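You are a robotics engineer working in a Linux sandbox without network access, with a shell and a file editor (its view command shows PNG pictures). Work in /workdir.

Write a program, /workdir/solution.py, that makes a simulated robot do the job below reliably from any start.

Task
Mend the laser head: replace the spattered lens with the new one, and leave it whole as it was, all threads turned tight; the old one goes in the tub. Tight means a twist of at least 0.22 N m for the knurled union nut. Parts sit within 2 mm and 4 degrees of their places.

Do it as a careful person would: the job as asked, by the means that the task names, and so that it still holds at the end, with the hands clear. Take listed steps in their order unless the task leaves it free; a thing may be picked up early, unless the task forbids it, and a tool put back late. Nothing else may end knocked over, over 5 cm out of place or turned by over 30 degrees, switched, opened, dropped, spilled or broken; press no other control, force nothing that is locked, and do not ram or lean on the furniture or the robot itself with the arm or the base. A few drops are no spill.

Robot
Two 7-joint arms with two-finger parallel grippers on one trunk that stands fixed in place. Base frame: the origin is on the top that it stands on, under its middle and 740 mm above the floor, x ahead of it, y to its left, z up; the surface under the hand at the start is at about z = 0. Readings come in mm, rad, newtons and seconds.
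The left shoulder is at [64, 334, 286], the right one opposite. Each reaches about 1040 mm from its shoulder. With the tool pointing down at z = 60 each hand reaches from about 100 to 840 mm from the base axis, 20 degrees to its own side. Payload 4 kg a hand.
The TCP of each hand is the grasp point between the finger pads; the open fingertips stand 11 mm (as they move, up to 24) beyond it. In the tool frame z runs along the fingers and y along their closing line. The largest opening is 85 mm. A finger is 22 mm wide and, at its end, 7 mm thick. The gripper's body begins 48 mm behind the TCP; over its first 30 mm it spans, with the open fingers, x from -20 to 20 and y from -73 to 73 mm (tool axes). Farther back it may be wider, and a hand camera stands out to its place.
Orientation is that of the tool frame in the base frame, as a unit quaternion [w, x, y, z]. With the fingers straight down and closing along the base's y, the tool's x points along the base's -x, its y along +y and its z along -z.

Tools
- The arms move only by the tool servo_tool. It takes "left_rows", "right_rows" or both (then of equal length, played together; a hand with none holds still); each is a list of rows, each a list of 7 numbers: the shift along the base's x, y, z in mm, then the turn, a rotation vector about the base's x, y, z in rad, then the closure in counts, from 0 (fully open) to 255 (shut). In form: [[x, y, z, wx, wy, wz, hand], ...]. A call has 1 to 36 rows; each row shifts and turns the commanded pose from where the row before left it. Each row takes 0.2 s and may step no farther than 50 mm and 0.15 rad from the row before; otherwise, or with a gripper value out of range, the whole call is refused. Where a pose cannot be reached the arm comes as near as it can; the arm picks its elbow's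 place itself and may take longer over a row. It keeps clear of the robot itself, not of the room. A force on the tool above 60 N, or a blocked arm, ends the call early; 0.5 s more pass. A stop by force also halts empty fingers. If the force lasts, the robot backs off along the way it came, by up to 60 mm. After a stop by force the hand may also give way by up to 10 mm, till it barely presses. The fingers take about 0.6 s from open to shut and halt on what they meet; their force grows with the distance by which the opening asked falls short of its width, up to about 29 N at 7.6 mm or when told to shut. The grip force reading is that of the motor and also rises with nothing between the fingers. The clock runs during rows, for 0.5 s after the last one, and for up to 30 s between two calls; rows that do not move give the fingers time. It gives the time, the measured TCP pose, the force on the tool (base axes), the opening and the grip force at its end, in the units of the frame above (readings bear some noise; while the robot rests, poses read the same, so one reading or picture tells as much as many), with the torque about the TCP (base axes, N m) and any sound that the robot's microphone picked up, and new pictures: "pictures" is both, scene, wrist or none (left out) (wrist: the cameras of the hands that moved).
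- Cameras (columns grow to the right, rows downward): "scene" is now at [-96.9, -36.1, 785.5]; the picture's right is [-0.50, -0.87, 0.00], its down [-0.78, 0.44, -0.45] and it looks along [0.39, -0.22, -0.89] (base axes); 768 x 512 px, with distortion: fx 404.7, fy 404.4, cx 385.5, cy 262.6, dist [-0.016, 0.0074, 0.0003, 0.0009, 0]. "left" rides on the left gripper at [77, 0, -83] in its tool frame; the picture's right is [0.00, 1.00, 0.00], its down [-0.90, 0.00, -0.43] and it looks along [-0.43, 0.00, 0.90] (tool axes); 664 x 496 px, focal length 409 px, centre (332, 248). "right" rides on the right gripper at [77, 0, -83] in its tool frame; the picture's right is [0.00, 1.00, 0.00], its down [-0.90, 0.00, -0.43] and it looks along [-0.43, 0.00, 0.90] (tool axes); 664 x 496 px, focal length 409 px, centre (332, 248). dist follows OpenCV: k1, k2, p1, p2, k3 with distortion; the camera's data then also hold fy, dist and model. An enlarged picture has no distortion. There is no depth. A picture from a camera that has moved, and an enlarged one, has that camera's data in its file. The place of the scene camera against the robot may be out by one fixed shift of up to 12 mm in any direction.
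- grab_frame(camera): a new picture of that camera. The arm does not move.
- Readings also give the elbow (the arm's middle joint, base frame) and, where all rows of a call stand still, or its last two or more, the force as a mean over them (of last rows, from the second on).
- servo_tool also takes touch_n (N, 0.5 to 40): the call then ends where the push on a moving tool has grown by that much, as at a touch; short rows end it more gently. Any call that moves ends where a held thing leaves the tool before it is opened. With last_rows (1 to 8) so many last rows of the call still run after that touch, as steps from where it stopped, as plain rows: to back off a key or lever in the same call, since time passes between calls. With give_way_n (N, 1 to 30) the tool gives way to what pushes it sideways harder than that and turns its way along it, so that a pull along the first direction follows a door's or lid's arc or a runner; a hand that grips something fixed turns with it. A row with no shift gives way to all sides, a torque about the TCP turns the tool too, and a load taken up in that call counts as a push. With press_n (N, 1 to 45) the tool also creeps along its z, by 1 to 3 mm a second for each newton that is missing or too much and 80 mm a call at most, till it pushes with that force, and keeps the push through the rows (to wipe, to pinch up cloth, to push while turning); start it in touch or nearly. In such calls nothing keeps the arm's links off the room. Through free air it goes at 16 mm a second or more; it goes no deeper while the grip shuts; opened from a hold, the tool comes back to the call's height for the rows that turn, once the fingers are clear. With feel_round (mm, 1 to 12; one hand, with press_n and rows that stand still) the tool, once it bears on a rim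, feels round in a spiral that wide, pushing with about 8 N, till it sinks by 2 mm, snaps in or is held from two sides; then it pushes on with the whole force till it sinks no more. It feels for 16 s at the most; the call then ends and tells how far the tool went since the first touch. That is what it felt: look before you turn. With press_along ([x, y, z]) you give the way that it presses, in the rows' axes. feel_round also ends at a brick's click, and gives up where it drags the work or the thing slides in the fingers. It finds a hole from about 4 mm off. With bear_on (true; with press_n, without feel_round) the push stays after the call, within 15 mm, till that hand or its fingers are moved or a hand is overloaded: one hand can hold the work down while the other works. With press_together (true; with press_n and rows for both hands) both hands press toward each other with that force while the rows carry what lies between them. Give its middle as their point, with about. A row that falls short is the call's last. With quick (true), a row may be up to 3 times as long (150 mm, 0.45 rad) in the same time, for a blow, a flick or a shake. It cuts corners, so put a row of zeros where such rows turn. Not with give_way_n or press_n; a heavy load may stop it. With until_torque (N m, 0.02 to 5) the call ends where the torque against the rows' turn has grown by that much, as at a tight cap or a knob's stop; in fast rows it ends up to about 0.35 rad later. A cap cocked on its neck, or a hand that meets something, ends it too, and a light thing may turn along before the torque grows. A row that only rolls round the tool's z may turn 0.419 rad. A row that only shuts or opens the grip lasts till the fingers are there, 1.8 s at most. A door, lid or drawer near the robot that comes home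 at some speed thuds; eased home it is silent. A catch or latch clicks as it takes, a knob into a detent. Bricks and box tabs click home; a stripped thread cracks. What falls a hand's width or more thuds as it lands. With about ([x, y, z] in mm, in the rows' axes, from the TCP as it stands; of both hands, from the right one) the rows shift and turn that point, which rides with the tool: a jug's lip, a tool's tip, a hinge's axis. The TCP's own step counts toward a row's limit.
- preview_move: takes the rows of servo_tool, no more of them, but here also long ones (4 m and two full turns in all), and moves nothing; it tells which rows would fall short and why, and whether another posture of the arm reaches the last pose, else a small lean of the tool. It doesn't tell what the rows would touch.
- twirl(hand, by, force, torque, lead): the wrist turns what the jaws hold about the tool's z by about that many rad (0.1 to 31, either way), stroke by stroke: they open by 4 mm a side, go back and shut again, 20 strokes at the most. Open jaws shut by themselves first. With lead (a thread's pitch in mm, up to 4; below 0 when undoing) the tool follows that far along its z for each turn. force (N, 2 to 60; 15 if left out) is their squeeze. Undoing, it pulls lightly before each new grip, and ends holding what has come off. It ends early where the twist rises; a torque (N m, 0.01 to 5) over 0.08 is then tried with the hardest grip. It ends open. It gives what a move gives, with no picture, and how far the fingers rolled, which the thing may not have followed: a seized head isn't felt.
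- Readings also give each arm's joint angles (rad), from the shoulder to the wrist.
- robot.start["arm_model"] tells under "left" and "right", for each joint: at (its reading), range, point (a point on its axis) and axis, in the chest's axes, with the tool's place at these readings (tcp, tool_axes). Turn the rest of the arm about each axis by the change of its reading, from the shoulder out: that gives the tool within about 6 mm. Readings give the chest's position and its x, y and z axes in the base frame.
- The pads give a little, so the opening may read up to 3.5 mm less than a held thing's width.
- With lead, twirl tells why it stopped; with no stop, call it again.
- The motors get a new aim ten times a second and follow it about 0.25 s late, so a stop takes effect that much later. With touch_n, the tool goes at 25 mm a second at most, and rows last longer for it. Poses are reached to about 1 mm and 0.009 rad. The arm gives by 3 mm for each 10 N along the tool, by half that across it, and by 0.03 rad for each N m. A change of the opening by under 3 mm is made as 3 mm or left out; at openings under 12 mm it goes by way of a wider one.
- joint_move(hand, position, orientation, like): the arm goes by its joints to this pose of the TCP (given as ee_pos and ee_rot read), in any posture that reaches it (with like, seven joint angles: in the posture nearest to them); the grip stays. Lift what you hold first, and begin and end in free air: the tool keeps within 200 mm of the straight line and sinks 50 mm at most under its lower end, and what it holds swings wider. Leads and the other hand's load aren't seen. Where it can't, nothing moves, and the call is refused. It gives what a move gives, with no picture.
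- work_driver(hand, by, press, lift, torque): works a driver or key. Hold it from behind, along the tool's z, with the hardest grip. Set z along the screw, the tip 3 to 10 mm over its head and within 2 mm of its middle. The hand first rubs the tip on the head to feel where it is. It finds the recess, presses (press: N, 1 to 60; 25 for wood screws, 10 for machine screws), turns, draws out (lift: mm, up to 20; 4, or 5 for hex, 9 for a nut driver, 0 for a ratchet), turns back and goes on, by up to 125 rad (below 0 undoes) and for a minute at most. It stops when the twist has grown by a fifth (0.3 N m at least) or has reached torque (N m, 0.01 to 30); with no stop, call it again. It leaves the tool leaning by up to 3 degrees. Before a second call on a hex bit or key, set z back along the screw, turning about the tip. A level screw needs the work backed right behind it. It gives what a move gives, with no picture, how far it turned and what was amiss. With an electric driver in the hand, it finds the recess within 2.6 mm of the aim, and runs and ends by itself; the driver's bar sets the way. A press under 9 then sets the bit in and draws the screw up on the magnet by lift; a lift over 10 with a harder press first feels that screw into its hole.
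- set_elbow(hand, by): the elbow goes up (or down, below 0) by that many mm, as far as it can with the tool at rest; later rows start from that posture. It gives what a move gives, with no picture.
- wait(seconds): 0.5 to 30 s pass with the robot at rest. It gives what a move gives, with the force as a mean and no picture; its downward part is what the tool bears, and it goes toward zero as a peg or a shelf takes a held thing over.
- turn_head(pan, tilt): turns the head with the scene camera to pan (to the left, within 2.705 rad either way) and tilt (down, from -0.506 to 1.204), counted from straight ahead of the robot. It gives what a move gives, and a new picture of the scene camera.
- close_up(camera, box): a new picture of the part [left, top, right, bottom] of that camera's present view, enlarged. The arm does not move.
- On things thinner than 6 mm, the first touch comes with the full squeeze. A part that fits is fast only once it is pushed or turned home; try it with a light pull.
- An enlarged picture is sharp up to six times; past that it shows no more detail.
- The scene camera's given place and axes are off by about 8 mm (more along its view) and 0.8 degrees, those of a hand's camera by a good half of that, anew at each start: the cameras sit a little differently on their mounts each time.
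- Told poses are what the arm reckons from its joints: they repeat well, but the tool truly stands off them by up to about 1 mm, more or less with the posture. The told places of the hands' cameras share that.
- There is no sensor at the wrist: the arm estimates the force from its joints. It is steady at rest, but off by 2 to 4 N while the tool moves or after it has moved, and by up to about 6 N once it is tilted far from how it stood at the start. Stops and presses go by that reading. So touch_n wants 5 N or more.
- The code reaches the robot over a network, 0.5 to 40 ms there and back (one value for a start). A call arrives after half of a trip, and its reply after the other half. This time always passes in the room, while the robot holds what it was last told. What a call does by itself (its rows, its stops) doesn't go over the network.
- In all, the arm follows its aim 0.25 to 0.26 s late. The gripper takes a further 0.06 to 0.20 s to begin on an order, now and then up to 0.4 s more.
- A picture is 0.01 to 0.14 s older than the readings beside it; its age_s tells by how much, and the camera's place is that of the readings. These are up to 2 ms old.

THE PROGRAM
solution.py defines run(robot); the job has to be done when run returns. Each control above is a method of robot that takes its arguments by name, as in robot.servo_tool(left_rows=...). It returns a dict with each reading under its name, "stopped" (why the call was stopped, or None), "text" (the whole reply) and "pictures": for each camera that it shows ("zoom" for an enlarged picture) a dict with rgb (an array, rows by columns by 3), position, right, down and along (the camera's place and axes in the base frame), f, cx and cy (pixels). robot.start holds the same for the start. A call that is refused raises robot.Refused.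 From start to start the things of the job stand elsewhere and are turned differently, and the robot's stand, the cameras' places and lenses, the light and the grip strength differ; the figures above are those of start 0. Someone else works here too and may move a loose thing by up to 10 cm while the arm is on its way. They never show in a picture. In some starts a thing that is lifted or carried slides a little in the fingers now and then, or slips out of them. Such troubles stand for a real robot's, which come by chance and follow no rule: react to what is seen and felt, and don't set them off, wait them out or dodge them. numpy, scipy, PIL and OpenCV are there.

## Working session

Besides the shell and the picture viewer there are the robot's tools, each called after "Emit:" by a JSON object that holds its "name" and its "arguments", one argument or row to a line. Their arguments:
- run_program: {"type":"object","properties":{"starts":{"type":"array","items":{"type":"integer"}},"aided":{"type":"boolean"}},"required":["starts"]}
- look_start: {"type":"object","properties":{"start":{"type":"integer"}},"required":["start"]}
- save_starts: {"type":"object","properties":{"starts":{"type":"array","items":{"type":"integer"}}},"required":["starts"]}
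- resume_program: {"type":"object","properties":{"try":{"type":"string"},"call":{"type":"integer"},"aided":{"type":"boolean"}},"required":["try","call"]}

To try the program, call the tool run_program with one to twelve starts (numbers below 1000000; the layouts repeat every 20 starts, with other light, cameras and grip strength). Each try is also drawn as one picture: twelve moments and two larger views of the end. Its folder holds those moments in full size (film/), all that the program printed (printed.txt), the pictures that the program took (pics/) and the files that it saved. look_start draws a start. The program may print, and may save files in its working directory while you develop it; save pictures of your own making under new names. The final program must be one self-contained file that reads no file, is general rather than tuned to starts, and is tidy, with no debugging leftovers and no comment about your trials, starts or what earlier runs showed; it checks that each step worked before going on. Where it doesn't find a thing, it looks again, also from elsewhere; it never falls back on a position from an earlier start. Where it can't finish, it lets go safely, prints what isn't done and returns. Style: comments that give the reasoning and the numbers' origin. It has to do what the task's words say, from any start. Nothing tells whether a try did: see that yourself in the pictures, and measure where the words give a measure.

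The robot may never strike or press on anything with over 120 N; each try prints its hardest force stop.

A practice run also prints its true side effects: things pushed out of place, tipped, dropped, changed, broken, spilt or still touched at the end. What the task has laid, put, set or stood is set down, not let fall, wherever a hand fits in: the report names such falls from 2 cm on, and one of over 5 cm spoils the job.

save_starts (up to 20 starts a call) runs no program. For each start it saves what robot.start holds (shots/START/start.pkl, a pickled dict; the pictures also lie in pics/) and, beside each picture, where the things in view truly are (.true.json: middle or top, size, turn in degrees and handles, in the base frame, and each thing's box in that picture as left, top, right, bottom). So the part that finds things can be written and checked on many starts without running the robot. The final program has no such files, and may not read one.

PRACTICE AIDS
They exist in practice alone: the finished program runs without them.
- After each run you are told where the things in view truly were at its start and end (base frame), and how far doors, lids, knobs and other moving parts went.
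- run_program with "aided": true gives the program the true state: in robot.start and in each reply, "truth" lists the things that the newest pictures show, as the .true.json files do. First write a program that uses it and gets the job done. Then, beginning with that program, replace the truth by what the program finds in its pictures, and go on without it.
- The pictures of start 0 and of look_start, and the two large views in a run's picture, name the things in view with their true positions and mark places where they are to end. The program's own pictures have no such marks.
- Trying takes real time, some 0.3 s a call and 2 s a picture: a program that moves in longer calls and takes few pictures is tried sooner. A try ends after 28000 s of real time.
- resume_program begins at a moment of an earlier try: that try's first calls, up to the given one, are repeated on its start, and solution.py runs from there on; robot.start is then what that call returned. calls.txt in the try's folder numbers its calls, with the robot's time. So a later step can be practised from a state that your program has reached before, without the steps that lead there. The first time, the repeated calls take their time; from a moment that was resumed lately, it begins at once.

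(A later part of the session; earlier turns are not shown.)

```bash
cd /workdir; cat dev/dbg.py; cat runs/060_start1046/calls.txt | cut -c1-160 | head -42; cat runs/060_start1046/pics/026_zoom.json
```

```text
import pickle, time, traceback, builtins, sys
np.set_printoptions(suppress=True, precision=2, linewidth=250)
_out = open('out.txt', 'w'); _S = dict(t=0, truth=[], n=0, calls=0, job=None, T={})
def dbg(*a):
    builtins.print('%6.1f #%d' % (_S['t'], _S['calls']), *[round(float(x), 2) if isinstance(x, (float, np.floating)) else x for x in a], file=_out, flush=True)
_N = {'nozzle': 'welding nozzle', 'union nut': 'knurled union nut'}
def dbg_truth(tag, part, best):
    sure, pose = best
    if pose is None: return dbg(tag.upper(), part.name, 'none')
    t = [t for t in _S['truth'] if t['name'] == _N.get(part.name, part.name)]
    c = pose.point(part.shape.height / 2)
    dbg(tag.upper(), part.name, 'c', c, 'tilt', np.degrees(pose.tilt), 'sure', sure, *(['ERR', (c - t[0]['centre']).round(1), 'true tilt', t[0]['tilt']] if t else []))
def dbg_view(arm, view, picture):
    j = _S['job']; f = sys._getframe(2).f_code.co_name
    pic = dict(picture); pic['rgb'] = cv2.imencode('.jpg', picture['rgb'], [cv2.IMWRITE_JPEG_QUALITY, 97, cv2.IMWRITE_JPEG_SAMPLING_FACTOR, cv2.IMWRITE_JPEG_SAMPLING_FACTOR_444])[1]
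    e = dict(pic=pic, tag=f, eye=view.eye, axes=view.axes, green=arm.green, place=arm.place, R=arm.axes, gap=arm.gap, truth=_S['truth'], side=arm.side, load=arm.load and arm.load.name, grip=arm.grip and tuple(arm.grip), poses={p.name: p.pose and tuple(p.pose) for p in j.parts}, head=arm.head, t=_S['t'])
    with open('log.pkl', 'ab') as o: pickle.dump(e, o)
    dbg('pic', _S['n'], f); _S['n'] += 1
    return view
def dbg_job(job): _S['job'] = job
class _Proxy:
    def __init__(s, robot): s._r = robot; s.start = robot.start; s.Refused = robot.Refused
    def __getattr__(s, name):
        f = getattr(s._r, name)
        def call(**kw):
            r = f(**kw); _S['calls'] += 1
            _S['t'] = r.get('time_s', _S['t'])
            if r.get('truth') is not None:
                _S['truth'] = r['truth']
                for t in r['truth']:
                    c = np.array(t.get('centre', t.get('top'))); o = _S['T'].get(t['name']); j = _S['job']
                    held = j and j.arm.load and _N.get(j.arm.load.name, j.arm.load.name) == t['name']
                    if o is not None and not held and o[1] is False and norm(c - o[0]) > 7: dbg('MOVED', t['name'], o[0], c, t.get('tilt'), 'hand', j.arm.place)
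                    _S['T'][t['name']] = (c, bool(held))
            if name == 'servo_tool':
                sd = 'left' if 'left_rows' in kw else 'right'; _S['q'] = (sd, np.array(r[sd + '_joint angles']), np.array(r[sd + '_elbow']))
                if _S.get('verbose') or ('short' in r['text'] and not r['stopped']): dbg('   q', *_S['q'], r[sd + '_ee_pos'], len(kw[sd + '_rows']), [l[:200] for l in r['text'].split('\n') if 'short' in l])
            if r['stopped']: dbg('   stopped:', r['stopped'][:140])
            if name == 'preview_move' and 'every row' not in r['text']: dbg('   preview:', r['text'][:140])
            if name == 'servo_tool':
                for l in r['text'].split('\n'):
                    if any(w in l for w in ('sound', 'thud', 'click', 'crack', 'heard')): dbg('   ', l[:150])
            return r
        return call
def dbg_robot(robot): return _Proxy(robot)
_run = run
def run(robot):
    try: _run(robot)
    except Exception:
        dbg('CRASH', traceback.format_exc()); raise
_step = Job.step
def step(self):
    st = dict(call=_S['calls'], arms=[dict(camera=a.camera, head=a.head, green=a.green, aim=a.aim, closure=a.closure, load=a.load and a.load.name, grip=a.grip and tuple(a.grip)) for a in self.arms],
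              arm=self.arms.index(self.arm), parts={p.name: (p.pose and tuple(p.pose), p.seated) for p in self.parts}, stack=[p.name for p in self.stack], tight=self.tight, laid=self.laid,
              doubted=[p.name for p in self.doubted], bench=dict(head=self.bench.head, bare=np.packbits(self.bench.bare), tub=self.bench.tub))
    with open('state.pkl', 'ab') as o: pickle.dump(st, o)
    return _step(self)
Job.step = step
def restore(robot, run, call):
    with open('/workdir/runs/%s/state.pkl' % run, 'rb') as f:
        while True:
            st = pickle.load(f)
            if st['call'] == call: break
    robot = dbg_robot(robot); s = dict(robot.start); s['pictures'] = {c: robot.grab_frame(camera=c)['pictures'][c] for c in ('left', 'right')}; robot.start = s
    job = Job(robot); dbg_job(job); P = {p.name: p for p in job.parts}
    for a, d in zip(job.arms, st['arms']):
        a.camera, a.head, a.green, a.aim, a.closure, a.load, a.grip = d['camera'], d['head'], d['green'], d['aim'], d['closure'], P.get(d['load']), d['grip'] and Pose(*d['grip'])
    job.arm = job.arms[st['arm']]
    for n, (pose, seated) in st['parts'].items(): P[n].pose, P[n].seated = pose and Pose(*pose), seated
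    job.stack, job.doubted, job.tight, job.laid = [P[n] for n in st['stack']], [P[n] for n in st['doubted']], st['tight'], st['laid']
    b = job.bench = Bench.__new__(Bench); b.head, b.tub = st['bench']['head'], st['bench']['tub']
    bare = np.unpackbits(st['bench']['bare'])[:GRID[..., 0].size].reshape(GRID.shape[:2]) > 0
    global from_above
    keep = from_above; from_above = lambda *a: bare; tub = b.tub; b.__init__([0], b.head); b.tub = tub; from_above = keep
    job.prepare = lambda: None
    return job
1 7.1 s servo_tool
2 13.8 s servo_tool
3 13.8 s grab_frame
4 20.8 s servo_tool
5 20.8 s grab_frame
6 21.6 s servo_tool
7 22.3 s servo_tool
8 23.0 s servo_tool
9 23.0 s grab_frame
10 23.8 s servo_tool
11 26.7 s servo_tool
12 26.7 s grab_frame
13 27.4 s servo_tool
14 30.3 s servo_tool
15 30.3 s grab_frame
16 31.1 s servo_tool
17 34.0 s servo_tool
18 34.0 s grab_frame
19 34.9 s servo_tool
20 35.6 s servo_tool
21 35.6 s close_up
22 36.4 s servo_tool
23 39.3 s servo_tool
24 39.3 s close_up
25 40.0 s servo_tool
26 42.9 s servo_tool
27 42.9 s close_up
28 43.6 s servo_tool
29 46.5 s servo_tool
30 46.6 s close_up
31 56.4 s servo_tool
32 57.5 s turn_head
33 64.7 s servo_tool
34 64.7 s grab_frame
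35 65.5 s servo_tool
36 66.2 s servo_tool
37 66.9 s servo_tool
38 66.9 s grab_frame
39 67.6 s servo_tool
40 70.5 s servo_tool
41 70.5 s grab_frame
42 71.3 s servo_tool
{"position": [229.7, 130.7, 301.3], "right": [0.9653, -0.2611, -0.0002], "down": [-0.2354, -0.8704, 0.4324], "along": [-0.1131, -0.4174, -0.9016], "f": 722.0, "cx": 334.6, "cy": 218.9, "age_s": 0.056}
```

```bash
cd /workdir; sed -n 1250,1790p solution.py
```

```text
            self.rest(self.arm)
            self.arm = arm

    def ranked(self, arm, choices, room, gap, back):
        """Those of these (cost, place, axes) that are in reach and clear up to back mm behind, the best first."""
        points, found = hand_points(gap), []
        for cost, place, axes in choices:
            winding, behind = abs(arm.winding(place, axes)), place - back * axes[:, 2]
            way_in = place, behind, at(behind, max(behind[2], LOOSE + 25))
            if axes[2, 2] < STEEPEST and winding <= WINDING and all(arm.reaches(stop, axes) for stop in way_in):
                clear = min(room.clearance(place - b * axes[:, 2] + points @ axes.T) for b in (0, back / 2, back))
                clear = clear and min(clear, room.clearance(arm.elbow_points(behind, axes)))
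                failed = sum(norm(place - p) < 15 and norm(turn_of(axes @ a.T)) < 0.5 for p, a in self.shunned)
                if clear and failed < 3:
                    found.append((cost + winding + 40 / clear + 25 * failed, place, axes))
        return sorted(found, key=lambda choice: choice[0])

    def best_of(self, choices, room, gap, back):
        """The best choice that the working arm truly gets to, with the way to back mm behind it."""
        ranked, whole_room, refused = self.ranked(self.arm, choices, room, gap, back), self.room(), []
        for _, place, axes in ranked:
            if len(refused) < 8 and all(norm(place - p) > 30 or norm(turn_of(axes @ a.T)) > 0.3 for p, a in refused):
                stops = self.route(self.arm, [(place - back * axes[:, 2], axes), (place, axes)], whole_room)
                if stops:
                    return Plan(place, axes, stops)
                refused.append((place, axes))
        return None

    def reach_with(self, arm, choices, room, gap, back):
        """Bring this hand to back mm behind the best of these choices, and give that one; or None."""
        if not self.ranked(arm, choices, room, gap, back):
            return None
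        self.use(arm)
        if not arm.load:
            if arm.contorted:
                self.rest(arm)
            arm.open_to(gap)
        best = self.best_of(choices, room, gap, back)
        if best:
            self.travel(best)
        return best

    def reach_for(self, *where):
        """The same with whichever hand gets there."""
        return next(filter(None, (self.reach_with(arm, *where) for arm in self.arms)), None)

    # ------------------------------------------------------------ picking up

    def grasps(self, part, pose, leans):
        """Grips with the fingers closing across the part's axis, and leant from it so far; above 0, camera upward."""
        for heading, lean in product(np.arctan2(pose.axis[1], pose.axis[0]) + AROUND, leans):
            axes = pose.axes @ tool_axes(heading) @ turn([0, lean, 0])
            yield 15 * angle_between(axes[:, 2], -UP), part.grasp(pose, axes), axes

    def approach(self, part, gap):
        """Bring a hand to just behind a grip on the part, and give that grip.

        Best is a square grip. A leant one can still stand the part up; one from the side can lay it down anew,
        turned so that the next grip is such a one; one from its underside at least brings it into the open.
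        """
        room, side = self.room(part), np.pi / 2 + part.sag
        kinds = [[0.0], [*np.arange(-part.lean, -0.1, 0.2), *np.arange(MOST_LEAN, 0.1, -0.2)],
                 [end * side + lean for end in (-1, 1) for lean in (-0.6, -0.3, 0.0, 0.3, MOST_LEAN)], [np.pi]]
        for leans in [sum(kinds, [])] if part is self.old else kinds:    # any way up will do in the tub
            plan = self.reach_for(list(self.grasps(part, part.pose, leans)), room, gap, part.depth)
            if plan:
                return plan
        self.doubted.append(part)
        if part not in self.stack:
            self.drag(part)
        raise Setback(f"no grip had room at the {part.name}")

    def holds(self, part, points, way):
        """Holds on a part that the fingers cannot get round: (pinched, opening, [(cost, fingertips, axes)])."""
        axis, height = part.pose.axis, part.shape.height
        tools = [(10 * abs(lean) + 30 * slant, tool_axes(heading, unit(-UP - slant * unit(way))) @ turn([0, lean, 0]))
                 for heading, lean, slant in product(AROUND, (0.0, -0.4, 0.4), (0.0, 0.4, 0.9))]
        if isinstance(part, Lens) and abs(axis[2]) > 0.8:
            # By its wall: one finger in the middle of the ring, short of the glass, and one 3.5 mm outside it.
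            yield True, 18.0, [(cost, part.middle + 12.5 * axes[:, 1] + 4.5 * UP, axes) for cost, axes in tools]
        elif part is self.nozzle:
            # By its barrel or by its thin end, with the fingers opened only 3 mm a side.
            for spot, gap in ((part.pose.point(45), 28.0), (part.pose.point(76), 24.0)):
                yield True, gap, [(cost, spot + 2 * axes[:, 2], axes)
                                  for cost, axes in tools if abs(np.dot(axes[:, 1], axis)) < 0.2]
        else:
            # By its two ends, with the tips a little short of its axis.
            yield True, height + 14, [(cost, part.middle - 4 * axes[:, 2], axes)
                                      for cost, axes in tools if abs(np.dot(axes[:, 1], axis)) > 0.96]
        # Pressed from above, best with the two tips astride it, so that it cannot roll.
        tops = [at(spot, points[np.linalg.norm((points - spot)[:, :2], axis=1) < 14, 2].max())
                for spot in (part.pose.point(share * height) for share in (0.5, 0.3, 0.7))]
        yield False, 14.0, [(cost + rank + 30 * abs(np.dot(axes[:, 1], axis)), top, axes)
                            for rank, top in enumerate(tops) for cost, axes in tools]

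    def drag(self, part):
        """Draw a part that lies too near something toward the open."""
        room, points, back = self.room(part), part.shape.points(part.pose, 3.0), part.shape.radius + 5
        blocked = room.heights > max(points[:, 2].min() + 3, TUB_FLOOR)
        free = distance_to(blocked) - distance_to(~blocked)
        way = max(np.vstack([length * RING for length in (25, 40, 55)]),
                  key=lambda way: sum(free[cells(points + t * way)].min() for t in (0.3, 0.6, 1.0)))
        for pinched, gap, holds in self.holds(part, points, way):
            hand, reach = hand_points(gap), fingertip(gap)
            choices = [(cost + 60 * (not room.clearance(tips + way + (hand - reach * UP) @ axes.T)),
                        tips - reach * axes[:, 2], axes) for cost, tips, axes in holds]
            plan = self.reach_for(choices, room, gap, back)
            if plan:
                self.shunned.append(plan[:2])
                arm = self.arm
                touched = arm.advance(back if pinched else back + 10, step=2.0, touch_n=6)
                with suppress(Setback):    # it may get away from the fingers
                    if pinched:
                        arm.open_to(0)
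                        arm.go(arm.aim[0] + way + 2 * UP, step=4.0, touch_n=10)
                    elif touched:
                        arm.go(arm.aim[0] + way, step=4.0, press_n=6, press_along=[0, 0, -1])
                arm.open_to(gap)
                arm.go(arm.aim[0] + 45 * UP)    # out of the nut's mouth, too
                return

    def pick(self, part):
        gap = max(part.width + 12, 2 * part.shape.radius + 8)
        expected, part.tries = part.pose, part.tries + 1
        plan = self.approach(part, gap)
        self.shunned.append(plan[:2])    # until it has worked
        self.see(part)
        if norm(part.pose.foot - expected.foot) > 6 or angle_between(part.pose.axis, expected.axis) > 0.12:
            raise Setback(f"the {part.name} lies otherwise than it seemed")
        arm, axes = self.arm, plan.axes
        if max(part.pose.tilt, expected.tilt) > 0.05:
            axes = turn(swing(expected.axis, part.pose.axis)) @ axes
        # The fingers reach farther as they close, and must not come down on what the part rests on.
        place = part.grasp(part.pose, axes)
        fingers = place + np.vstack(finger_hulls(gap)[:2] + finger_hulls(part.width)[:2]) @ axes.T
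        spare = (fingers[:, 2] - self.room(part).heights[cells(fingers)]).min()
        self.reach_in(part, place + np.clip(2.5 - spare, 0, 3) * UP, axes)
        self.take(part)
        if arm.holds_squarely:    # other grips are not to be repeated, lest they go in a circle
            self.shunned.pop()
        under_ledge = norm(arm.place[:2]) < 130    # of the mast; there the only way out is the way in
        arm.go(arm.aim[0] + (-part.depth * axes[:, 2] if under_ledge else 20 * UP), step=6.0)

    def reach_in(self, part, place, axes):
        """Line up with a grip and go in along the fingers, gently."""
        arm = self.arm
        arm.go(place - np.dot(place - arm.aim[0], axes[:, 2]) * axes[:, 2], axes)
        if arm.go(place, step=5.0, touch_n=7):
            if norm(arm.place - place) > 3:
                raise Setback(f"the fingers met something on their way to the {part.name}")
            arm.advance(-2.0)

    def take(self, part):
        arm = self.arm
        arm.open_to(0)
        if abs(arm.gap - part.width) > 3.5:
            self.doubted.append(part)
            raise Setback(f"the fingers did not close on the {part.name}")
        arm.load, arm.grip, part.tries = part, part.pose.seen_from(arm.place, arm.axes), 0
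        self.laid &= part is not self.old
        if part in self.stack:
            self.stack.remove(part)

    def check_grip(self):
        """Measure how the load sits in the fingers, for it may slide or swing there at any time."""
        arm, part = self.arm, self.arm.load
        guess = arm.grip.carried_by(arm.place, arm.axes)
        view = arm.look_at(guess.point(part.shape.height / 2), max(part.shape.radius + 14, part.shape.height * 0.75))
        best = part.judge(view, guess, 6.0, self.screens(part))
        if best.sure < 0.6:
            pads = arm.place + (fingertip(arm.gap) - 5) * arm.axes[:, 2]
            swung = [guess.seen_from(pads, np.eye(3)).carried_by(pads + 5 * arm.axes[:, 2], turn(a * arm.axes[:, 1]))
                     for a in (-0.6, -0.3, 0.0, 0.3, 0.6)]
            best = best_sighting([best] + [part.judge(view, pose, 10.0, self.screens(part)) for pose in swung])
        if best.sure > 0.35:
            arm.grip = best.pose.seen_from(arm.place, arm.axes)

    # ------------------------------------------------------------ putting down

    def holding_at(self, pose, axes):
        """The tool's place, and its axes near these, that bring the load to this pose."""
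        grip = self.arm.grip
        axes = turn(swing(axes @ grip.axis, pose.axis)) @ axes
        return pose.foot - axes @ grip.foot, axes

    def lower(self, pose, looks):
        """Bring the load down to this pose, looking at it at these heights. Tells how high it met something."""
        arm = self.arm
        for height in looks:
            if arm.go(*self.holding_at(pose.lifted(height), arm.aim[1]), step=5.0, touch_n=7):
                break
            self.check_grip()
        else:
            arm.go(*self.holding_at(pose.lifted(height), arm.aim[1]))
            arm.go(arm.aim[0] - (height + 12) * UP, step=2.0, touch_n=6)
        return arm.grip.carried_by(arm.place, arm.axes).foot[2] - pose.foot[2]

    def release(self):
        arm, part = self.arm, self.arm.load
        arm.load = None
        self.laid |= part is self.old
        self.note(part, arm.grip.carried_by(arm.place, arm.axes))
        self.doubted.append(part)    # until it has been seen there
        arm.open_to(part.width + 12)
        arm.advance(-part.depth, step=15.0)
        self.see(part)

    def ways_to_rest(self, spot, room):
        """(cost, place, axes) for the load at this spot: upright if the grip allows, else ready to be stood up."""
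        arm, part = self.arm, self.arm.load
        for heading in AROUND[::2]:
            axes = tool_axes(heading)
            toward = axes @ arm.grip.axis
            lying = part.shape.resting(spot, part.lying(np.arctan2(toward[1], toward[0])))
            ways = [(0.0, UP), (200.0, -UP)]
            if part is self.old:
                # It may lie any way in the tub, and a leant hand reaches farther.
                ways += [(0.0, -UP), (10.0, lying.axis), (15.0, unit(UP + 0.4 * unit(arm.shoulder - spot)))]
            elif abs(toward[2]) < 0.95:
                grips = self.grasps(part, lying, [-part.lean, MOST_LEAN])
                then = self.ranked(arm, grips, room, part.width + 12, part.depth)
                ways.append((40 + (then[0][0] if then else 60), lying.axis))
            for cost, axis in ways:
                yield (cost, *self.holding_at(part.shape.resting(spot, axis), axes))

    def set_down(self, spots_wanted):
        """Rest the load on the best of these (cost, place) that the hand can reach. Tells whether there was one."""
        arm, part = self.arm, self.arm.load
        self.check_grip()
        room = self.room()
        choices = [(cost + extra, place, axes) for cost, spot in spots_wanted
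                   for extra, place, axes in self.ways_to_rest(spot, room)]
        best = self.best_of(choices, room, part.width + 12, 45.0)
        if not best:
            return False
        pose = arm.grip.carried_by(best.place, best.axes)
        self.travel(best)
        short = self.lower(pose, [12.0])
        # In a leant grip the camera sees the nozzle end on, so that only the touch tells its height well.
        blocked = short > (22 if part is self.nozzle and not arm.holds_squarely else 8)
        if blocked or (pose.tilt > 1 and part is not self.old):    # a part laid on its side twice is laid otherwise
            self.shunned.append(best[:2])
        if blocked:
            raise Setback(f"the {part.name} met something on its way down")
        arm.grip = arm.grip.carried_by(arm.place, arm.axes).lifted(-short).seen_from(arm.place, arm.axes)
        self.release()
        return True

    def park(self):
        """On a bare place near the head, with room round it for the hand and for a neighbour that gets moved."""
        bare, free = distance_to(~self.bench.bare), distance_to(self.room().heights > 0)
        from_head = np.linalg.norm(GRID - self.bench.head[:2], axis=-1)
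        from_shoulder = np.linalg.norm(GRID - self.arms[0].shoulder[:2], axis=-1)
        cost = 0.03 * from_head - 0.15 * np.minimum(free, 90) - 0.1 * np.minimum(bare, 60)
        # Round parts roll, so they are kept from the mast, the bench's edges and the gap behind the leaflet.
        cost += 0.07 * np.maximum(abs(GRID - [320, 0]) - [60, 300], 0).sum(axis=-1)
        if self.bench.tub:    # what falls into the tub is hard to get out, so the way there should not cross it
            cost += 0.05 * np.clip((GRID - self.bench.head[:2]) @ unit(self.bench.tub[0] - self.bench.head[:2]), 0, 100)
        cost[(bare < 32) | (free < 45) | (GRID[..., 0] < 110) | (FROM_ARM < 250) | (from_shoulder > 680)] = np.inf
        found = []
        while len(found) < 10 and np.isfinite(cost.min()):
            best = np.unravel_index(cost.argmin(), cost.shape)
            found.append((cost[best], at(GRID[best], 0)))
            cost[np.linalg.norm(GRID - GRID[best], axis=-1) < 60] = np.inf
        if not self.set_down(found):
            raise Setback(f"there is no way to set the {self.arm.load.name} down")

    def put_in_tub(self):
        self.locate_tub()
        if not self.set_down([(0.0, at(self.bench.tub[0], TUB_FLOOR))]):
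            self.park()    # to take it again in a handier grip

    def look_at_head(self):
        """Tells whether the head bears what it should, and finds its axis afresh with the arm as it stands now."""
        arm, shape = self.arm, self.head_shape()
        view = arm.look_at(at(arm.head, (shape.height + 99) / 2), 35 + (shape.height - 99) / 3)
        pose, agree = fit(view, shape, Pose(arm.head, UP), STANDING, 2.5)
        if agree > SURE:
            arm.head = pose.foot
        return agree > SURE

    def put_on_head(self):
        arm, part = self.arm, self.arm.load
        self.check_grip()
        if not arm.holds_squarely:
            return self.park()    # to take it again, squarely
        pose = Pose(at(arm.head, NUT_FREE if part is self.nut else part.seat), UP)
        # It starts clear over what is on the head, with a last look just before it has to fit in.
        looks = [100.0, 72.0] if part is self.nut else [25.0, 10.0]
        axes = arm.wound(pose.foot, WINDING - 0.4 if part is self.nut else 0.0)
        self.go_to(*self.holding_at(pose.lifted(looks[0]), axes))
        # The neck leaves the lens 0.5 mm all round, and the arm may be off by 1 mm: if it stays high, try beside.
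        for beside in [np.zeros(3), *0.8 * RING[::6]]:
            short = self.lower(Pose(pose.foot + beside, UP), looks)
            if short < 2:
                break
            arm.go(arm.aim[0] + 8 * UP)
            looks = [short + 8]
        self.release()
        if part.seated and part is not self.nut:
            self.look_at_head()

    # ------------------------------------------------------------ the union nut

    def close_on_nut(self):
        self.arm.open_to(self.nut.width - 10)    # the full squeeze comes at 7.6 mm short
        if abs(self.arm.gap - self.nut.width) > 4.5:
            self.doubted.append(self.nut)
            raise Setback("the fingers did not close on the union nut")

    def reach_round_nut(self, by):
        """Get the open fingers deep round the nut, with room to swivel them so far about it.

        A hard twist needs the whole of the pads on the nut, so the hand leans to pass beside the nozzle's tip.
        """
        self.use(self.arms[0])
        arm, nut, room = self.arm, self.nut, self.room(self.nut)
        arm.open_to(ROUND_NUT)
        grips = self.grasps(nut, Pose(at(arm.head, nut.pose.foot[2]), UP), [-0.6, 0.6])
        choices = [(cost, *grip) for cost, *grip in grips
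                   if self.ranked(arm, [(cost, *swivelled(*grip, arm.head, by))], room, ROUND_NUT, nut.depth)]
        best = self.best_of(choices, room, ROUND_NUT, nut.depth)
        if not best:
            raise Setback("the hand does not get round the union nut")
        self.travel(best)
        self.reach_in(nut, best.place, best.axes)
        return best

    def leave_nut(self):
        self.arm.open_to(ROUND_NUT)
        self.arm.advance(-self.nut.depth, step=15.0)

    def loosen(self):
        """The twist rises over the last 0.3 rad of the thread, so this frees it with plenty to spare."""
        self.shunned.append(self.reach_round_nut(0.8)[:2])    # until the hand has got away from there again
        self.close_on_nut()
        self.tight = self.nut.seated = False
        self.arm.swivel(0.8)
        self.leave_nut()

    def tighten(self):
        """Turn on in small steps until the nut has twice held against the twist.

        The torque reading drifts by 0.3 N m as the joints move, so the twist is taken as its drop on letting go.
        """
        self.reach_round_nut(-1.0)
        arm, twists = self.arm, []
        while len(twists) < 14 and not self.tight:
            self.close_on_nut()
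            arm.swivel(-0.07)
            holding = arm.twist
            arm.open_to(self.nut.width + 6)
            twists.append(holding - arm.twist)
            self.tight = sum(twist > TIGHT for twist in twists) >= 2
        self.leave_nut()

    def feel_tip(self, winding):
        """Only a square grip gives long strokes. Touch the nozzle's tip with the palm, to grip as deep as it allows."""
        self.use(self.arms[0])
        arm = self.arm
        arm.open_to(ROUND_NUT)
        self.go_to(at(arm.head, 225), arm.wound(arm.head, winding))
        arm.go(at(arm.head, 152), step=5.0, touch_n=7)
        arm.go(at(arm.head, 140), step=1.5, touch_n=6)
        if arm.place[2] > 148:    # the tip is 192 mm up and the palm 48 mm behind the TCP
            self.doubted.append(self.nut)
            raise Setback("the hand met something over the head")
        return arm.place[2] + 0.5

    def regrip(self, winding, height):
        """Let go of the nut, wind the wrist, and take it again."""
        arm = self.arm
        arm.open_to(ROUND_NUT)
        arm.go(at(arm.head, height + 1))
        arm.wind(winding)
        arm.go(at(arm.head, height))
        self.close_on_nut()

    def nut_is_free(self):
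        """Pull 4 mm: on its thread the nut holds the hand back with some 10 N, and off it, it comes along."""
        arm = self.arm
        start = arm.place[2]
        arm.advance(-4.0, step=2.0)
        free = arm.place[2] - start > 2.8 and arm.force[2] > -4
        arm.advance(4.0, step=2.0)
        return free

    def unscrew(self):
        first_pull = STROKES if self.tight else 0
        self.loosen()
        arm, lowest = self.arm, self.feel_tip(-WINDING)
        self.shunned.pop()
        for count in range(2 * STROKES):
            self.regrip(-WINDING, lowest)
            if count >= first_pull and self.nut_is_free():
                self.nut.pose = Pose(at(arm.head, NUT_FREE), UP)
                self.take(self.nut)
                arm.go(arm.aim[0] + 25 * UP, step=5.0)
                self.check_grip()
                arm.go(arm.aim[0] + 85 * UP, step=10.0)
                return
            arm.roll(2 * WINDING, rise=STROKE_RISE)
        raise Setback("the union nut does not come off")

    def screw_down(self):
        """Turn the nut down until the twist rises; the reading errs in motion, so that counts only near the seat."""
        lowest, arm = self.feel_tip(WINDING), self.arm
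        to_go = 2 * np.pi * (self.nut.pose.foot[2] - self.nut.seat) / PITCH    # good to 5 rad
        for _ in range(2 * STROKES):
            self.regrip(WINDING, lowest + STROKE_RISE)
            stopped = arm.roll(-2 * WINDING, rise=-STROKE_RISE, until_torque=0.3)
            to_go -= WINDING - arm.winding(arm.place, arm.axes)
            if to_go < (5 if stopped else -5):
                break
        arm.open_to(ROUND_NUT)
        arm.go(at(arm.head, 220))

    def screw_tight(self):
        for _ in range(4):
            self.screw_down()
            self.see(self.nut)
            self.tighten()
            self.see(self.nut)
            if self.tight:
                return    # if it was seen to be still high, it is cocked, and will be taken off again
        self.nut.seated = False
        raise Setback("the union nut does not get tight")

    # ------------------------------------------------------------ what to do next

    def in_order(self):
        """Whether all that is on the head belongs there and sits right."""
        return self.stack == self.wanted[:len(self.stack)] and all(part.seated for part in self.stack)

    def step(self):
        """Do the next thing that the state of the work calls for. Tells whether the job is done."""
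        load, due = self.arm.load, self.wanted[len(self.stack):][:1]
        doubted = [part for part in self.doubted if part not in self.stack[:-1]]
        strays = [part for part in self.wanted if part.pose and self.in_tub(part)]
        if load is self.old and not strays:
            self.put_in_tub()
        elif load:
            (self.put_on_head if self.in_order() and load in due else self.park)()
        elif doubted:
            self.search(doubted[0])
        elif strays:
            # What fell into the tub comes out first. If the old lens hems it in there, that has to make way.
            self.pick(min(strays + [self.old] * bool(self.in_tub(self.old)), key=lambda part: part.tries))
        elif not self.in_order():
            top = self.stack[-1]
            threaded = top is self.nut and norm((top.pose.foot - self.arm.head)[:2]) < 4 and top.pose.foot[2] < 108
            self.unscrew() if threaded else self.pick(top)
        elif not self.in_tub(self.old):
            self.pick(self.old)
        elif due:
            self.pick(*due)
        elif not self.tight:
            self.screw_tight()
        elif not self.laid:
            self.pick(self.old)    # it fell into the tub, and is to be set down there
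        else:
            self.locate_tub()
            try:
                self.see(self.old)
            except Setback:
                self.search(self.old)
            return self.in_tub(self.old)
        return False

    def back_off(self, afresh):
        """After a setback: out of touch with whatever the hand has met, and after several, into a fresh posture."""
        arm = self.arm
        arm.raise_elbow()
        if arm.load:
            arm.go(arm.aim[0] + 15 * UP, step=5.0, touch_n=15)
        elif arm.aim[0][2] < 200:
            arm.open_to(min(arm.gap + 12, 85))
            arm.advance(-40, step=5.0, touch_n=15)
        if afresh:
            self.rest(arm)

    def work(self):
        self.prepare()
        setbacks = in_a_row = 0
        # With nothing amiss the job takes 15 steps, and a fall adds up to six.
        for _ in range(100):
            try:
                if self.step():
                    return
                in_a_row = 0
                continue
            except Slip as slip:
                over_head = norm((slip.part.middle - self.bench.head)[:2]) < 80    # then it may have struck it
                self.doubted = [slip.part] + self.doubted + self.stack[-1:] * over_head
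                print(f"Looking for it, as {slip}.")
            except (Setback, self.robot.Refused) as why:
                print(f"Once more, as {why}.")
            setbacks, in_a_row = setbacks + 1, in_a_row + 1
            if setbacks > 30:
                break
            try:
                self.back_off(afresh=in_a_row % 4 == 0)
            except Slip as slip:
                self.doubted.append(slip.part)
            except (Setback, self.robot.Refused):
                pass
        raise Trouble("too much went wrong")

    def let_go(self):
        """Park what the hand still holds; failing that, lower it until it rests on something, and leave it there."""
        arm = self.arm
        with suppress(Setback, self.robot.Refused):
            self.park()
        if arm.load:
            with suppress(Setback, self.robot.Refused):
                arm.go(at(arm.aim[0], 15.0), step=5.0, touch_n=6)
            arm.load = None
            arm.open_to(85)

    def wind_up(self):
        """Empty the hands and take them clear, and tell what is left undone."""
        try:
            if self.arm.load:
                self.let_go()
            self.rest(self.arm)
        except (Setback, self.robot.Refused) as why:
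            print(f"While clearing up, {why}.")
        undone = [f"the {part.name} is not in its place on the head" for part in self.wanted
                  if part not in self.stack or not part.seated]
        undone += ["the union nut is not tight"] * (not self.tight)
        undone += ["the spattered lens is not set down in the tub"] * (not (self.laid and self.in_tub(self.old)))
        print("Not done: " + "; ".join(undone) + "." if undone else "The laser head is mended.")


def run(robot):
    job = Job(robot)
    try:
        job.work()
    except Exception as why:    # whatever it is, the hands must not be left holding or touching anything
        print(f"Stopping, as {why}.")
    job.wind_up()
```

```bash
cd /workdir; python3 -c "
import cv2, numpy as np
d='runs/060_start1046/pics/'
ims=[cv2.imread(d+n+'.png') for n in '012_left 016_left 019_left 023_left 026_zoom 030_zoom 033_zoom 037_zoom'.split()]
ims=[cv2.resize(i,(498,372)) for i in ims]
cv2.imwrite('/tmp/m.png',np.vstack([np.hstack(ims[:4]),np.hstack(ims[4:])]))
"
```

```text
(no output)
```

View /tmp/m.png

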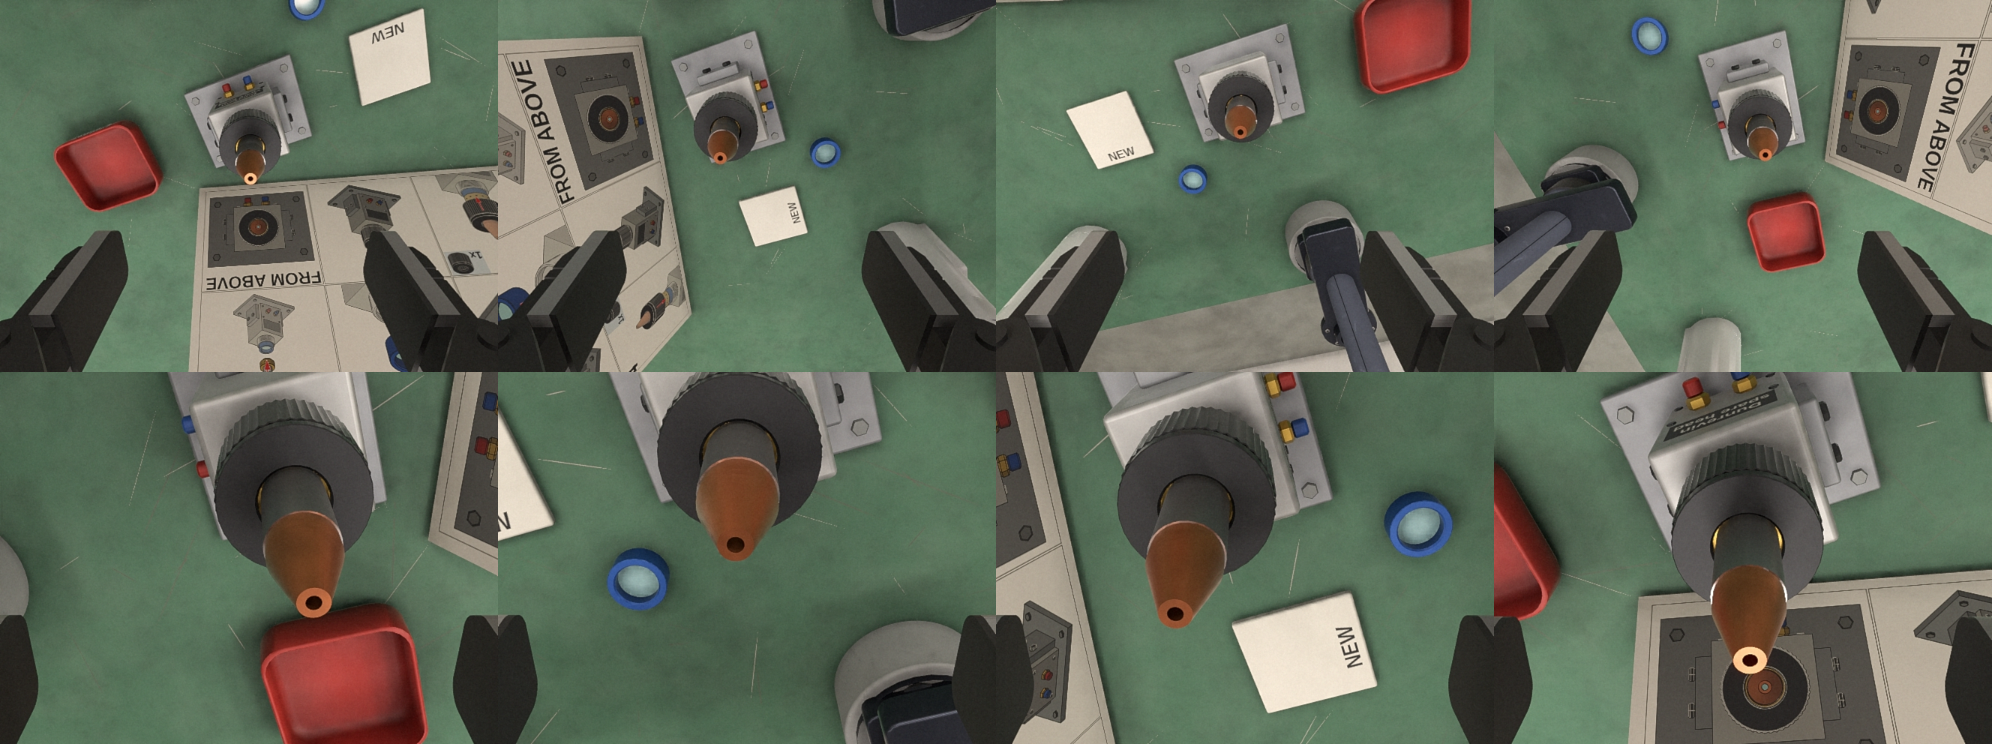

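```bash
cd /workdir; cat dev/base.py; ls runs | wc -l; ls runs/*/log.pkl | wc -l; grep -n "dbg" src/f_job.py | head -20; nproc
```

```text
import numpy as np, cv2, json, pickle, time
from scipy.spatial.transform import Rotation as Rot

def Rq(q): return Rot.from_quat([q[1],q[2],q[3],q[0]]).as_matrix()
def qR(R):
    q=Rot.from_matrix(R).as_quat(); return [float(q[3]),float(q[0]),float(q[1]),float(q[2])]
R0=np.diag([-1.,1,-1])
def down(yaw): return Rot.from_rotvec([0,0,yaw]).as_matrix()@R0
LOG=[]
class Arm:
    def __init__(s,robot,hand,r=None):
        s.robot=robot; s.hand=hand; s.r=r or robot.start; s.g=0
        s.cp=s.p; s.cR=s.R
    def upd(s,r):
        if s.hand+'_ee_pos' in r: s.r=r
        return r
    @property
    def p(s): return np.array(s.r[s.hand+'_ee_pos'],float)
    @property
    def R(s): return Rq(s.r[s.hand+'_ee_rot'])
    def show(s,tag='',j=False):
        r=s.r;h=s.hand
        print(tag,'t',r['time_s'],'p',r[h+'_ee_pos'],'e',np.round(s.p-s.cp,1),'er',np.round(1000*Rot.from_matrix(s.R@s.cR.T).as_rotvec()).astype(int),'F',r[h+'_ft_force'],'T',r[h+'_ft_torque'],'gap',r[h+'_finger_gap'],'gf',r[h+'_finger_force'],'j7',r[h+'_joint angles'] if j else r[h+'_joint angles'][6],r[h+'_elbow'] if j else '',(r['stopped'] or '')[:150])
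    def rows(s,p=None,R=None,step=45,rstep=0.14,turn=None):
        d=np.zeros(3) if p is None else np.array(p,float)-s.cp
        w=np.zeros(3) if R is None else Rot.from_matrix(R@s.cR.T).as_rotvec()
        if turn is not None: w=np.array(turn,float)
        n=max(1,int(np.ceil(max(np.linalg.norm(d)/step,np.linalg.norm(w)/rstep))))
        return [[*map(float,d/n),*map(float,w/n),s.g] for _ in range(n)]
    def servo(s,rows,**kw):
        for i in range(0,len(rows),36):
            part=rows[i:i+36]
            r=s.upd(s.robot.servo_tool(**{s.hand+'_rows':part},**kw))
            a=s.cp.copy()
            for row in part:
                s.cp=s.cp+row[:3]; s.cR=Rot.from_rotvec(row[3:6]).as_matrix()@s.cR
            if r['stopped']:
                s.cp=s.p; s.cR=s.R
                break
            if np.linalg.norm(s.p-s.cp)>8 or np.linalg.norm(Rot.from_matrix(s.R@s.cR.T).as_rotvec())>0.1:
                print('SHORT'); extra(r); s.cp=s.p; s.cR=s.R
            elif np.linalg.norm(r[s.hand+'_ft_force'])<2.5 and np.linalg.norm(s.cp-a)>3: s.cp=s.cp+0.3*(s.p-s.cp)
        return r
    def move(s,p=None,R=None,step=45,rstep=0.14,turn=None,**kw):
        return s.servo(s.rows(p,R,step,rstep,turn),**kw)
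    def grip(s,g,n=1,**kw):
        s.g=g
        return s.servo([[0,0,0,0,0,0,g]]*n,**kw)
    def pic(s,tag):
        r=s.robot.grab_frame(camera=s.hand); s.keep(tag,r,s.hand); return r
    def keep(s,tag,r,cam):
        LOG.append(dict(tag=tag,pic=r['pictures'][cam],p=s.p,R=s.R,gap=s.r[s.hand+'_finger_gap'],truth=r.get('truth'),hand=s.hand))
        pickle.dump(LOG,open('log.pkl','wb'))
def truth(r,name):
    for t in r.get('truth',[]):
        if t['name']==name: return t
def tr(r,names=('knurled union nut','welding nozzle','spattered lens','new lens')):
    print('    T',' | '.join('%s %s yaw %s tilt %s %s'%(n[:9],t['centre'],t['yaw'],t['tilt'],t['foot_top_z']) for n in names for t in [truth(r,n)] if t))
def extra(r): print('   ',[l for l in r['text'].split('\n') if not l.startswith(('left_','right_','chest','head','time_s'))])
def proj(pic,P):
    d=np.asarray(P,float)-pic['position']; z=d@pic['along']
    return np.stack([pic['cx']+pic['f']*(d@pic['right'])/z, pic['cy']+pic['f']*(d@pic['down'])/z],-1)
def camof(A):
    R=A.R
    return dict(position=A.p+R@[77,0,-83],right=R@[0,1,0],down=R@[-0.903,0,-0.43],along=R@[-0.43,0,0.903],f=409,cx=332,cy=248)
def zoom(A,P,rad,tag='zoom'):
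    c=camof(A); u=proj(c,P); h=rad*409/((np.asarray(P)-c['position'])@c['along']); w=h*664/496
    box=[max(0,u[0]-w),max(0,u[1]-h),min(664,u[0]+w),min(496,u[1]+h)]
    r=A.robot.close_up(camera=A.hand,box=[int(b) for b in box]); A.keep(tag,r,'zoom'); return r
def roll(A,a,dz=0,rate=0.41,**kw):
    n=int(np.ceil(abs(a)/rate))
    ax=-A.cR[:,2]
    return A.servo([[0,0,dz/n,*map(float,ax*a/n),A.g]]*n,**kw)
import builtins
_out=open('out.txt','w')
def print(*a): builtins.print(*a,file=_out,flush=True)
def wrap(a): return (a+np.pi)%(2*np.pi)-np.pi
def azim(A,p):
    sy=334 if A.hand=='left' else -334
    return np.arctan2(p[1]-sy,p[0]-64)
def psi_now(A):
    x=A.cR[:,0]; a=np.arctan2(x[1],x[0])-azim(A,A.cp)
    j=A.r[A.hand+'_joint angles'][6]*(-1 if A.hand=='left' else 1)
    return j+wrap(a-j)
def goto(A,p,psi=None,step=45,**kw):
    p=np.array(p,float)
    if psi is None: return A.move(p,step=step,**kw)
    turn=psi-psi_now(A)+wrap(azim(A,p)-azim(A,A.cp))
    Rt=down(azim(A,p)+psi-np.pi)
    d=p-A.cp
    n=max(1,int(np.ceil(max(np.linalg.norm(d)/step,abs(turn)/0.14))))
    from scipy.spatial.transform import Slerp
    res=Rot.from_matrix(Rot.from_rotvec([0,0,-turn]).as_matrix()@Rt@A.cR.T).as_rotvec()
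    rows=[];Rp=A.cR
    for k in range(1,n+1):
        Rk=Rot.from_rotvec([0,0,turn*k/n]).as_matrix()@Rot.from_rotvec(res*k/n).as_matrix()@A.cR
        rows.append([*map(float,d/n),*map(float,Rot.from_matrix(Rk@Rp.T).as_rotvec()),A.g]); Rp=Rk
    return A.servo(rows,**kw)
def rollto(A,psi,**kw): return roll(A,psi-psi_now(A),**kw)
def counts(gap): return int(np.clip(round((85-gap)/85*255),0,255))
def ext(gap): return 11+57.15*(np.sqrt(1-(gap/114.3-0.1)**2)-0.765)
211
172
112:        dbg("calib", arm.side, x[:3], x[3:6] * 1000, pose.foot, abs(x[8:]).max(), agree)  #D
129:        dbg_truth("first", self.new, best)  #D
182:        dbg_truth("see", part, best)  #D
198:                        dbg_truth("about", part, best)  #D
257:        dbg_truth("inspect", part, best)  #D
266:                dbg_truth("rough", part, rough)  #D
280:                dbg("tub", tub)  #D
369:                    dbg("best", self.arm.side, _, place, self.arm.winding(place, axes), axes[:, 2], len(ranked))  #D
457:                dbg("drag", part.name, pinched, way, arm.place, arm.force, touched)  #D
464:                dbg("dragged", arm.place, arm.force, arm.gap)  #D
484:        dbg("spare", spare)  #D
523:        dbg_truth("grip", part, best)  #D
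526:        dbg("   in hand", arm.grip.foot, np.degrees(arm.grip.axis[:2]))  #D
589:        dbg("set down", part.name, pose.foot, pose.axis, short)  #D
629:        dbg("head", pose.foot, agree)  #D
647:            dbg("on head", part.name, short, arm.force)  #D
660:        dbg("close", self.arm.place, self.arm.gap, self.arm.force, self.arm.torque)  #D
709:        dbg("twists", np.array(twists), arm.force)  #D
720:        dbg("tip", arm.place, arm.force)  #D
740:        dbg("pull", arm.place[2] - start, arm.force, arm.gap)  #D
2
```

```bash
cd /workdir; grep -h "calib left" runs/0[3-5]*/out.txt | awk '{print $NF}' | sort -n | awk '{a[NR]=$1} END{print NR, a[1],a[2],a[3],a[4],a[5],a[int(NR/2)],a[NR]}'; grep -h "calib right" runs/0[3-5]*/out.txt | awk '{print $NF}' | sort -n | awk '{a[NR]=$1} END{print NR, a[1],a[2],a[3],a[4],a[5],a[int(NR/2)],a[NR]}'; ls runs | sed 's/_.*//' | sort | uniq -c | tr '\n' ' '; cat dev/ev.py | head -30
```

```text
104 0.73 0.74 0.75 0.76 0.77 0.83 0.89
104 0.74 0.77 0.78 0.78 0.79 0.84 0.9
      1 002       1 003       1 004       1 005       1 006       4 007       1 008       1 009       1 010       1 011       2 012       1 013       4 014       3 015       2 016       2 017      10 018      12 019       2 020       6 021       1 022       4 023       2 024       1 025       1 026       1 027       1 028       1 029       1 030       1 031      10 032       3 033       1 034       1 035       1 036       1 037       1 038      10 039      10 040       1 041       1 042       1 043      12 044      12 045       1 046       1 047       1 048      12 049       1 050       1 051       1 052       1 053       1 054       1 055      12 056      12 057      12 058       8 059      10 060 # offline: judge on logged close pictures, vs truth
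exec(open('/workdir/dev/vt.py').read())
import glob,os
from multiprocessing import Pool
name=sys.argv[1]; TN={'nozzle':'welding nozzle','union nut':'knurled union nut'}.get(name,name)
def one(run):
    out=[]; P=parts(); p=P[name]; rng=np.random.default_rng(0)
    try: L=load(run)
    except Exception: return out
    for i,e in enumerate(L):
        if e['tag'] not in('examine','check_grip'): continue
        t=[t for t in e['truth'] if t['name']==TN]
        if not t or t[0]['tilt']>2: continue
        v=viewof(e); c=np.array(t[0]['centre'],float)
        if norm(v.project(c)-np.array(v.clear.shape[::-1])/2)>60: continue
        if e['tag']=='check_grip' and e['load']!=name: continue
        scr=[(P[n].shape,Pose(*q)) for n,q in e['poses'].items() if q and n!=name and n!=e['load']]+[(Shape(NECK_OUTLINE),Pose(e['head'],UP))]
        g=Pose(c-p.shape.height/2*UP+rng.normal(0,1.5,3)*[1,1,.5],UP)
        pose,ag=p.fit_to(v,g,6.0,scr); cov=coverage(v,p.shape,pose,scr)
        wrong=[f.sure for f in p.sightings(v,lambda px:[0.0 if c[2]<60 else p.seat],scr) if f.pose.tilt>0.3 or norm(f.pose.point(p.shape.height/2)-c)>8]
        out.append((run,i,e['tag'][:3],c[2],ag,cov,*(pose.point(p.shape.height/2)-c),np.degrees(pose.tilt),max(wrong,default=0)))
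    return out
runs=[os.path.basename(r) for pat in sys.argv[2:] for r in sorted(glob.glob('/workdir/runs/'+pat+'*'))]
with Pool(2) as pool: R=sum(pool.map(one,runs),[])
for grp,f in (('bench',lambda r:r[2]=='exa' and r[3]<60),('head',lambda r:r[2]=='exa' and r[3]>60),('hand',lambda r:r[2]=='che')):
    A=np.array([r[4:] for r in R if f(r)])
    if len(A): print(grp,len(A),'agree',np.percentile(A[:,0],[0,10,50]),'cov',np.percentile(A[:,1],[0,10,50]),'xy',np.percentile(np.hypot(A[:,2],A[:,3]),[50,90,100]),'z',np.percentile(A[:,4],[0,50,100]),'tilt',np.percentile(A[:,5],[50,90,100]),'wrong',np.percentile(A[:,6],[50,90,100]))
for r in sorted(R,key=lambda r:min(r[4],r[5]))[:8]: print(r[:3],np.array(r[3:]))
print('wrong:')
for r in sorted(R,key=lambda r:-r[-1])[:5]: print(r[:3],np.array(r[3:]))
```

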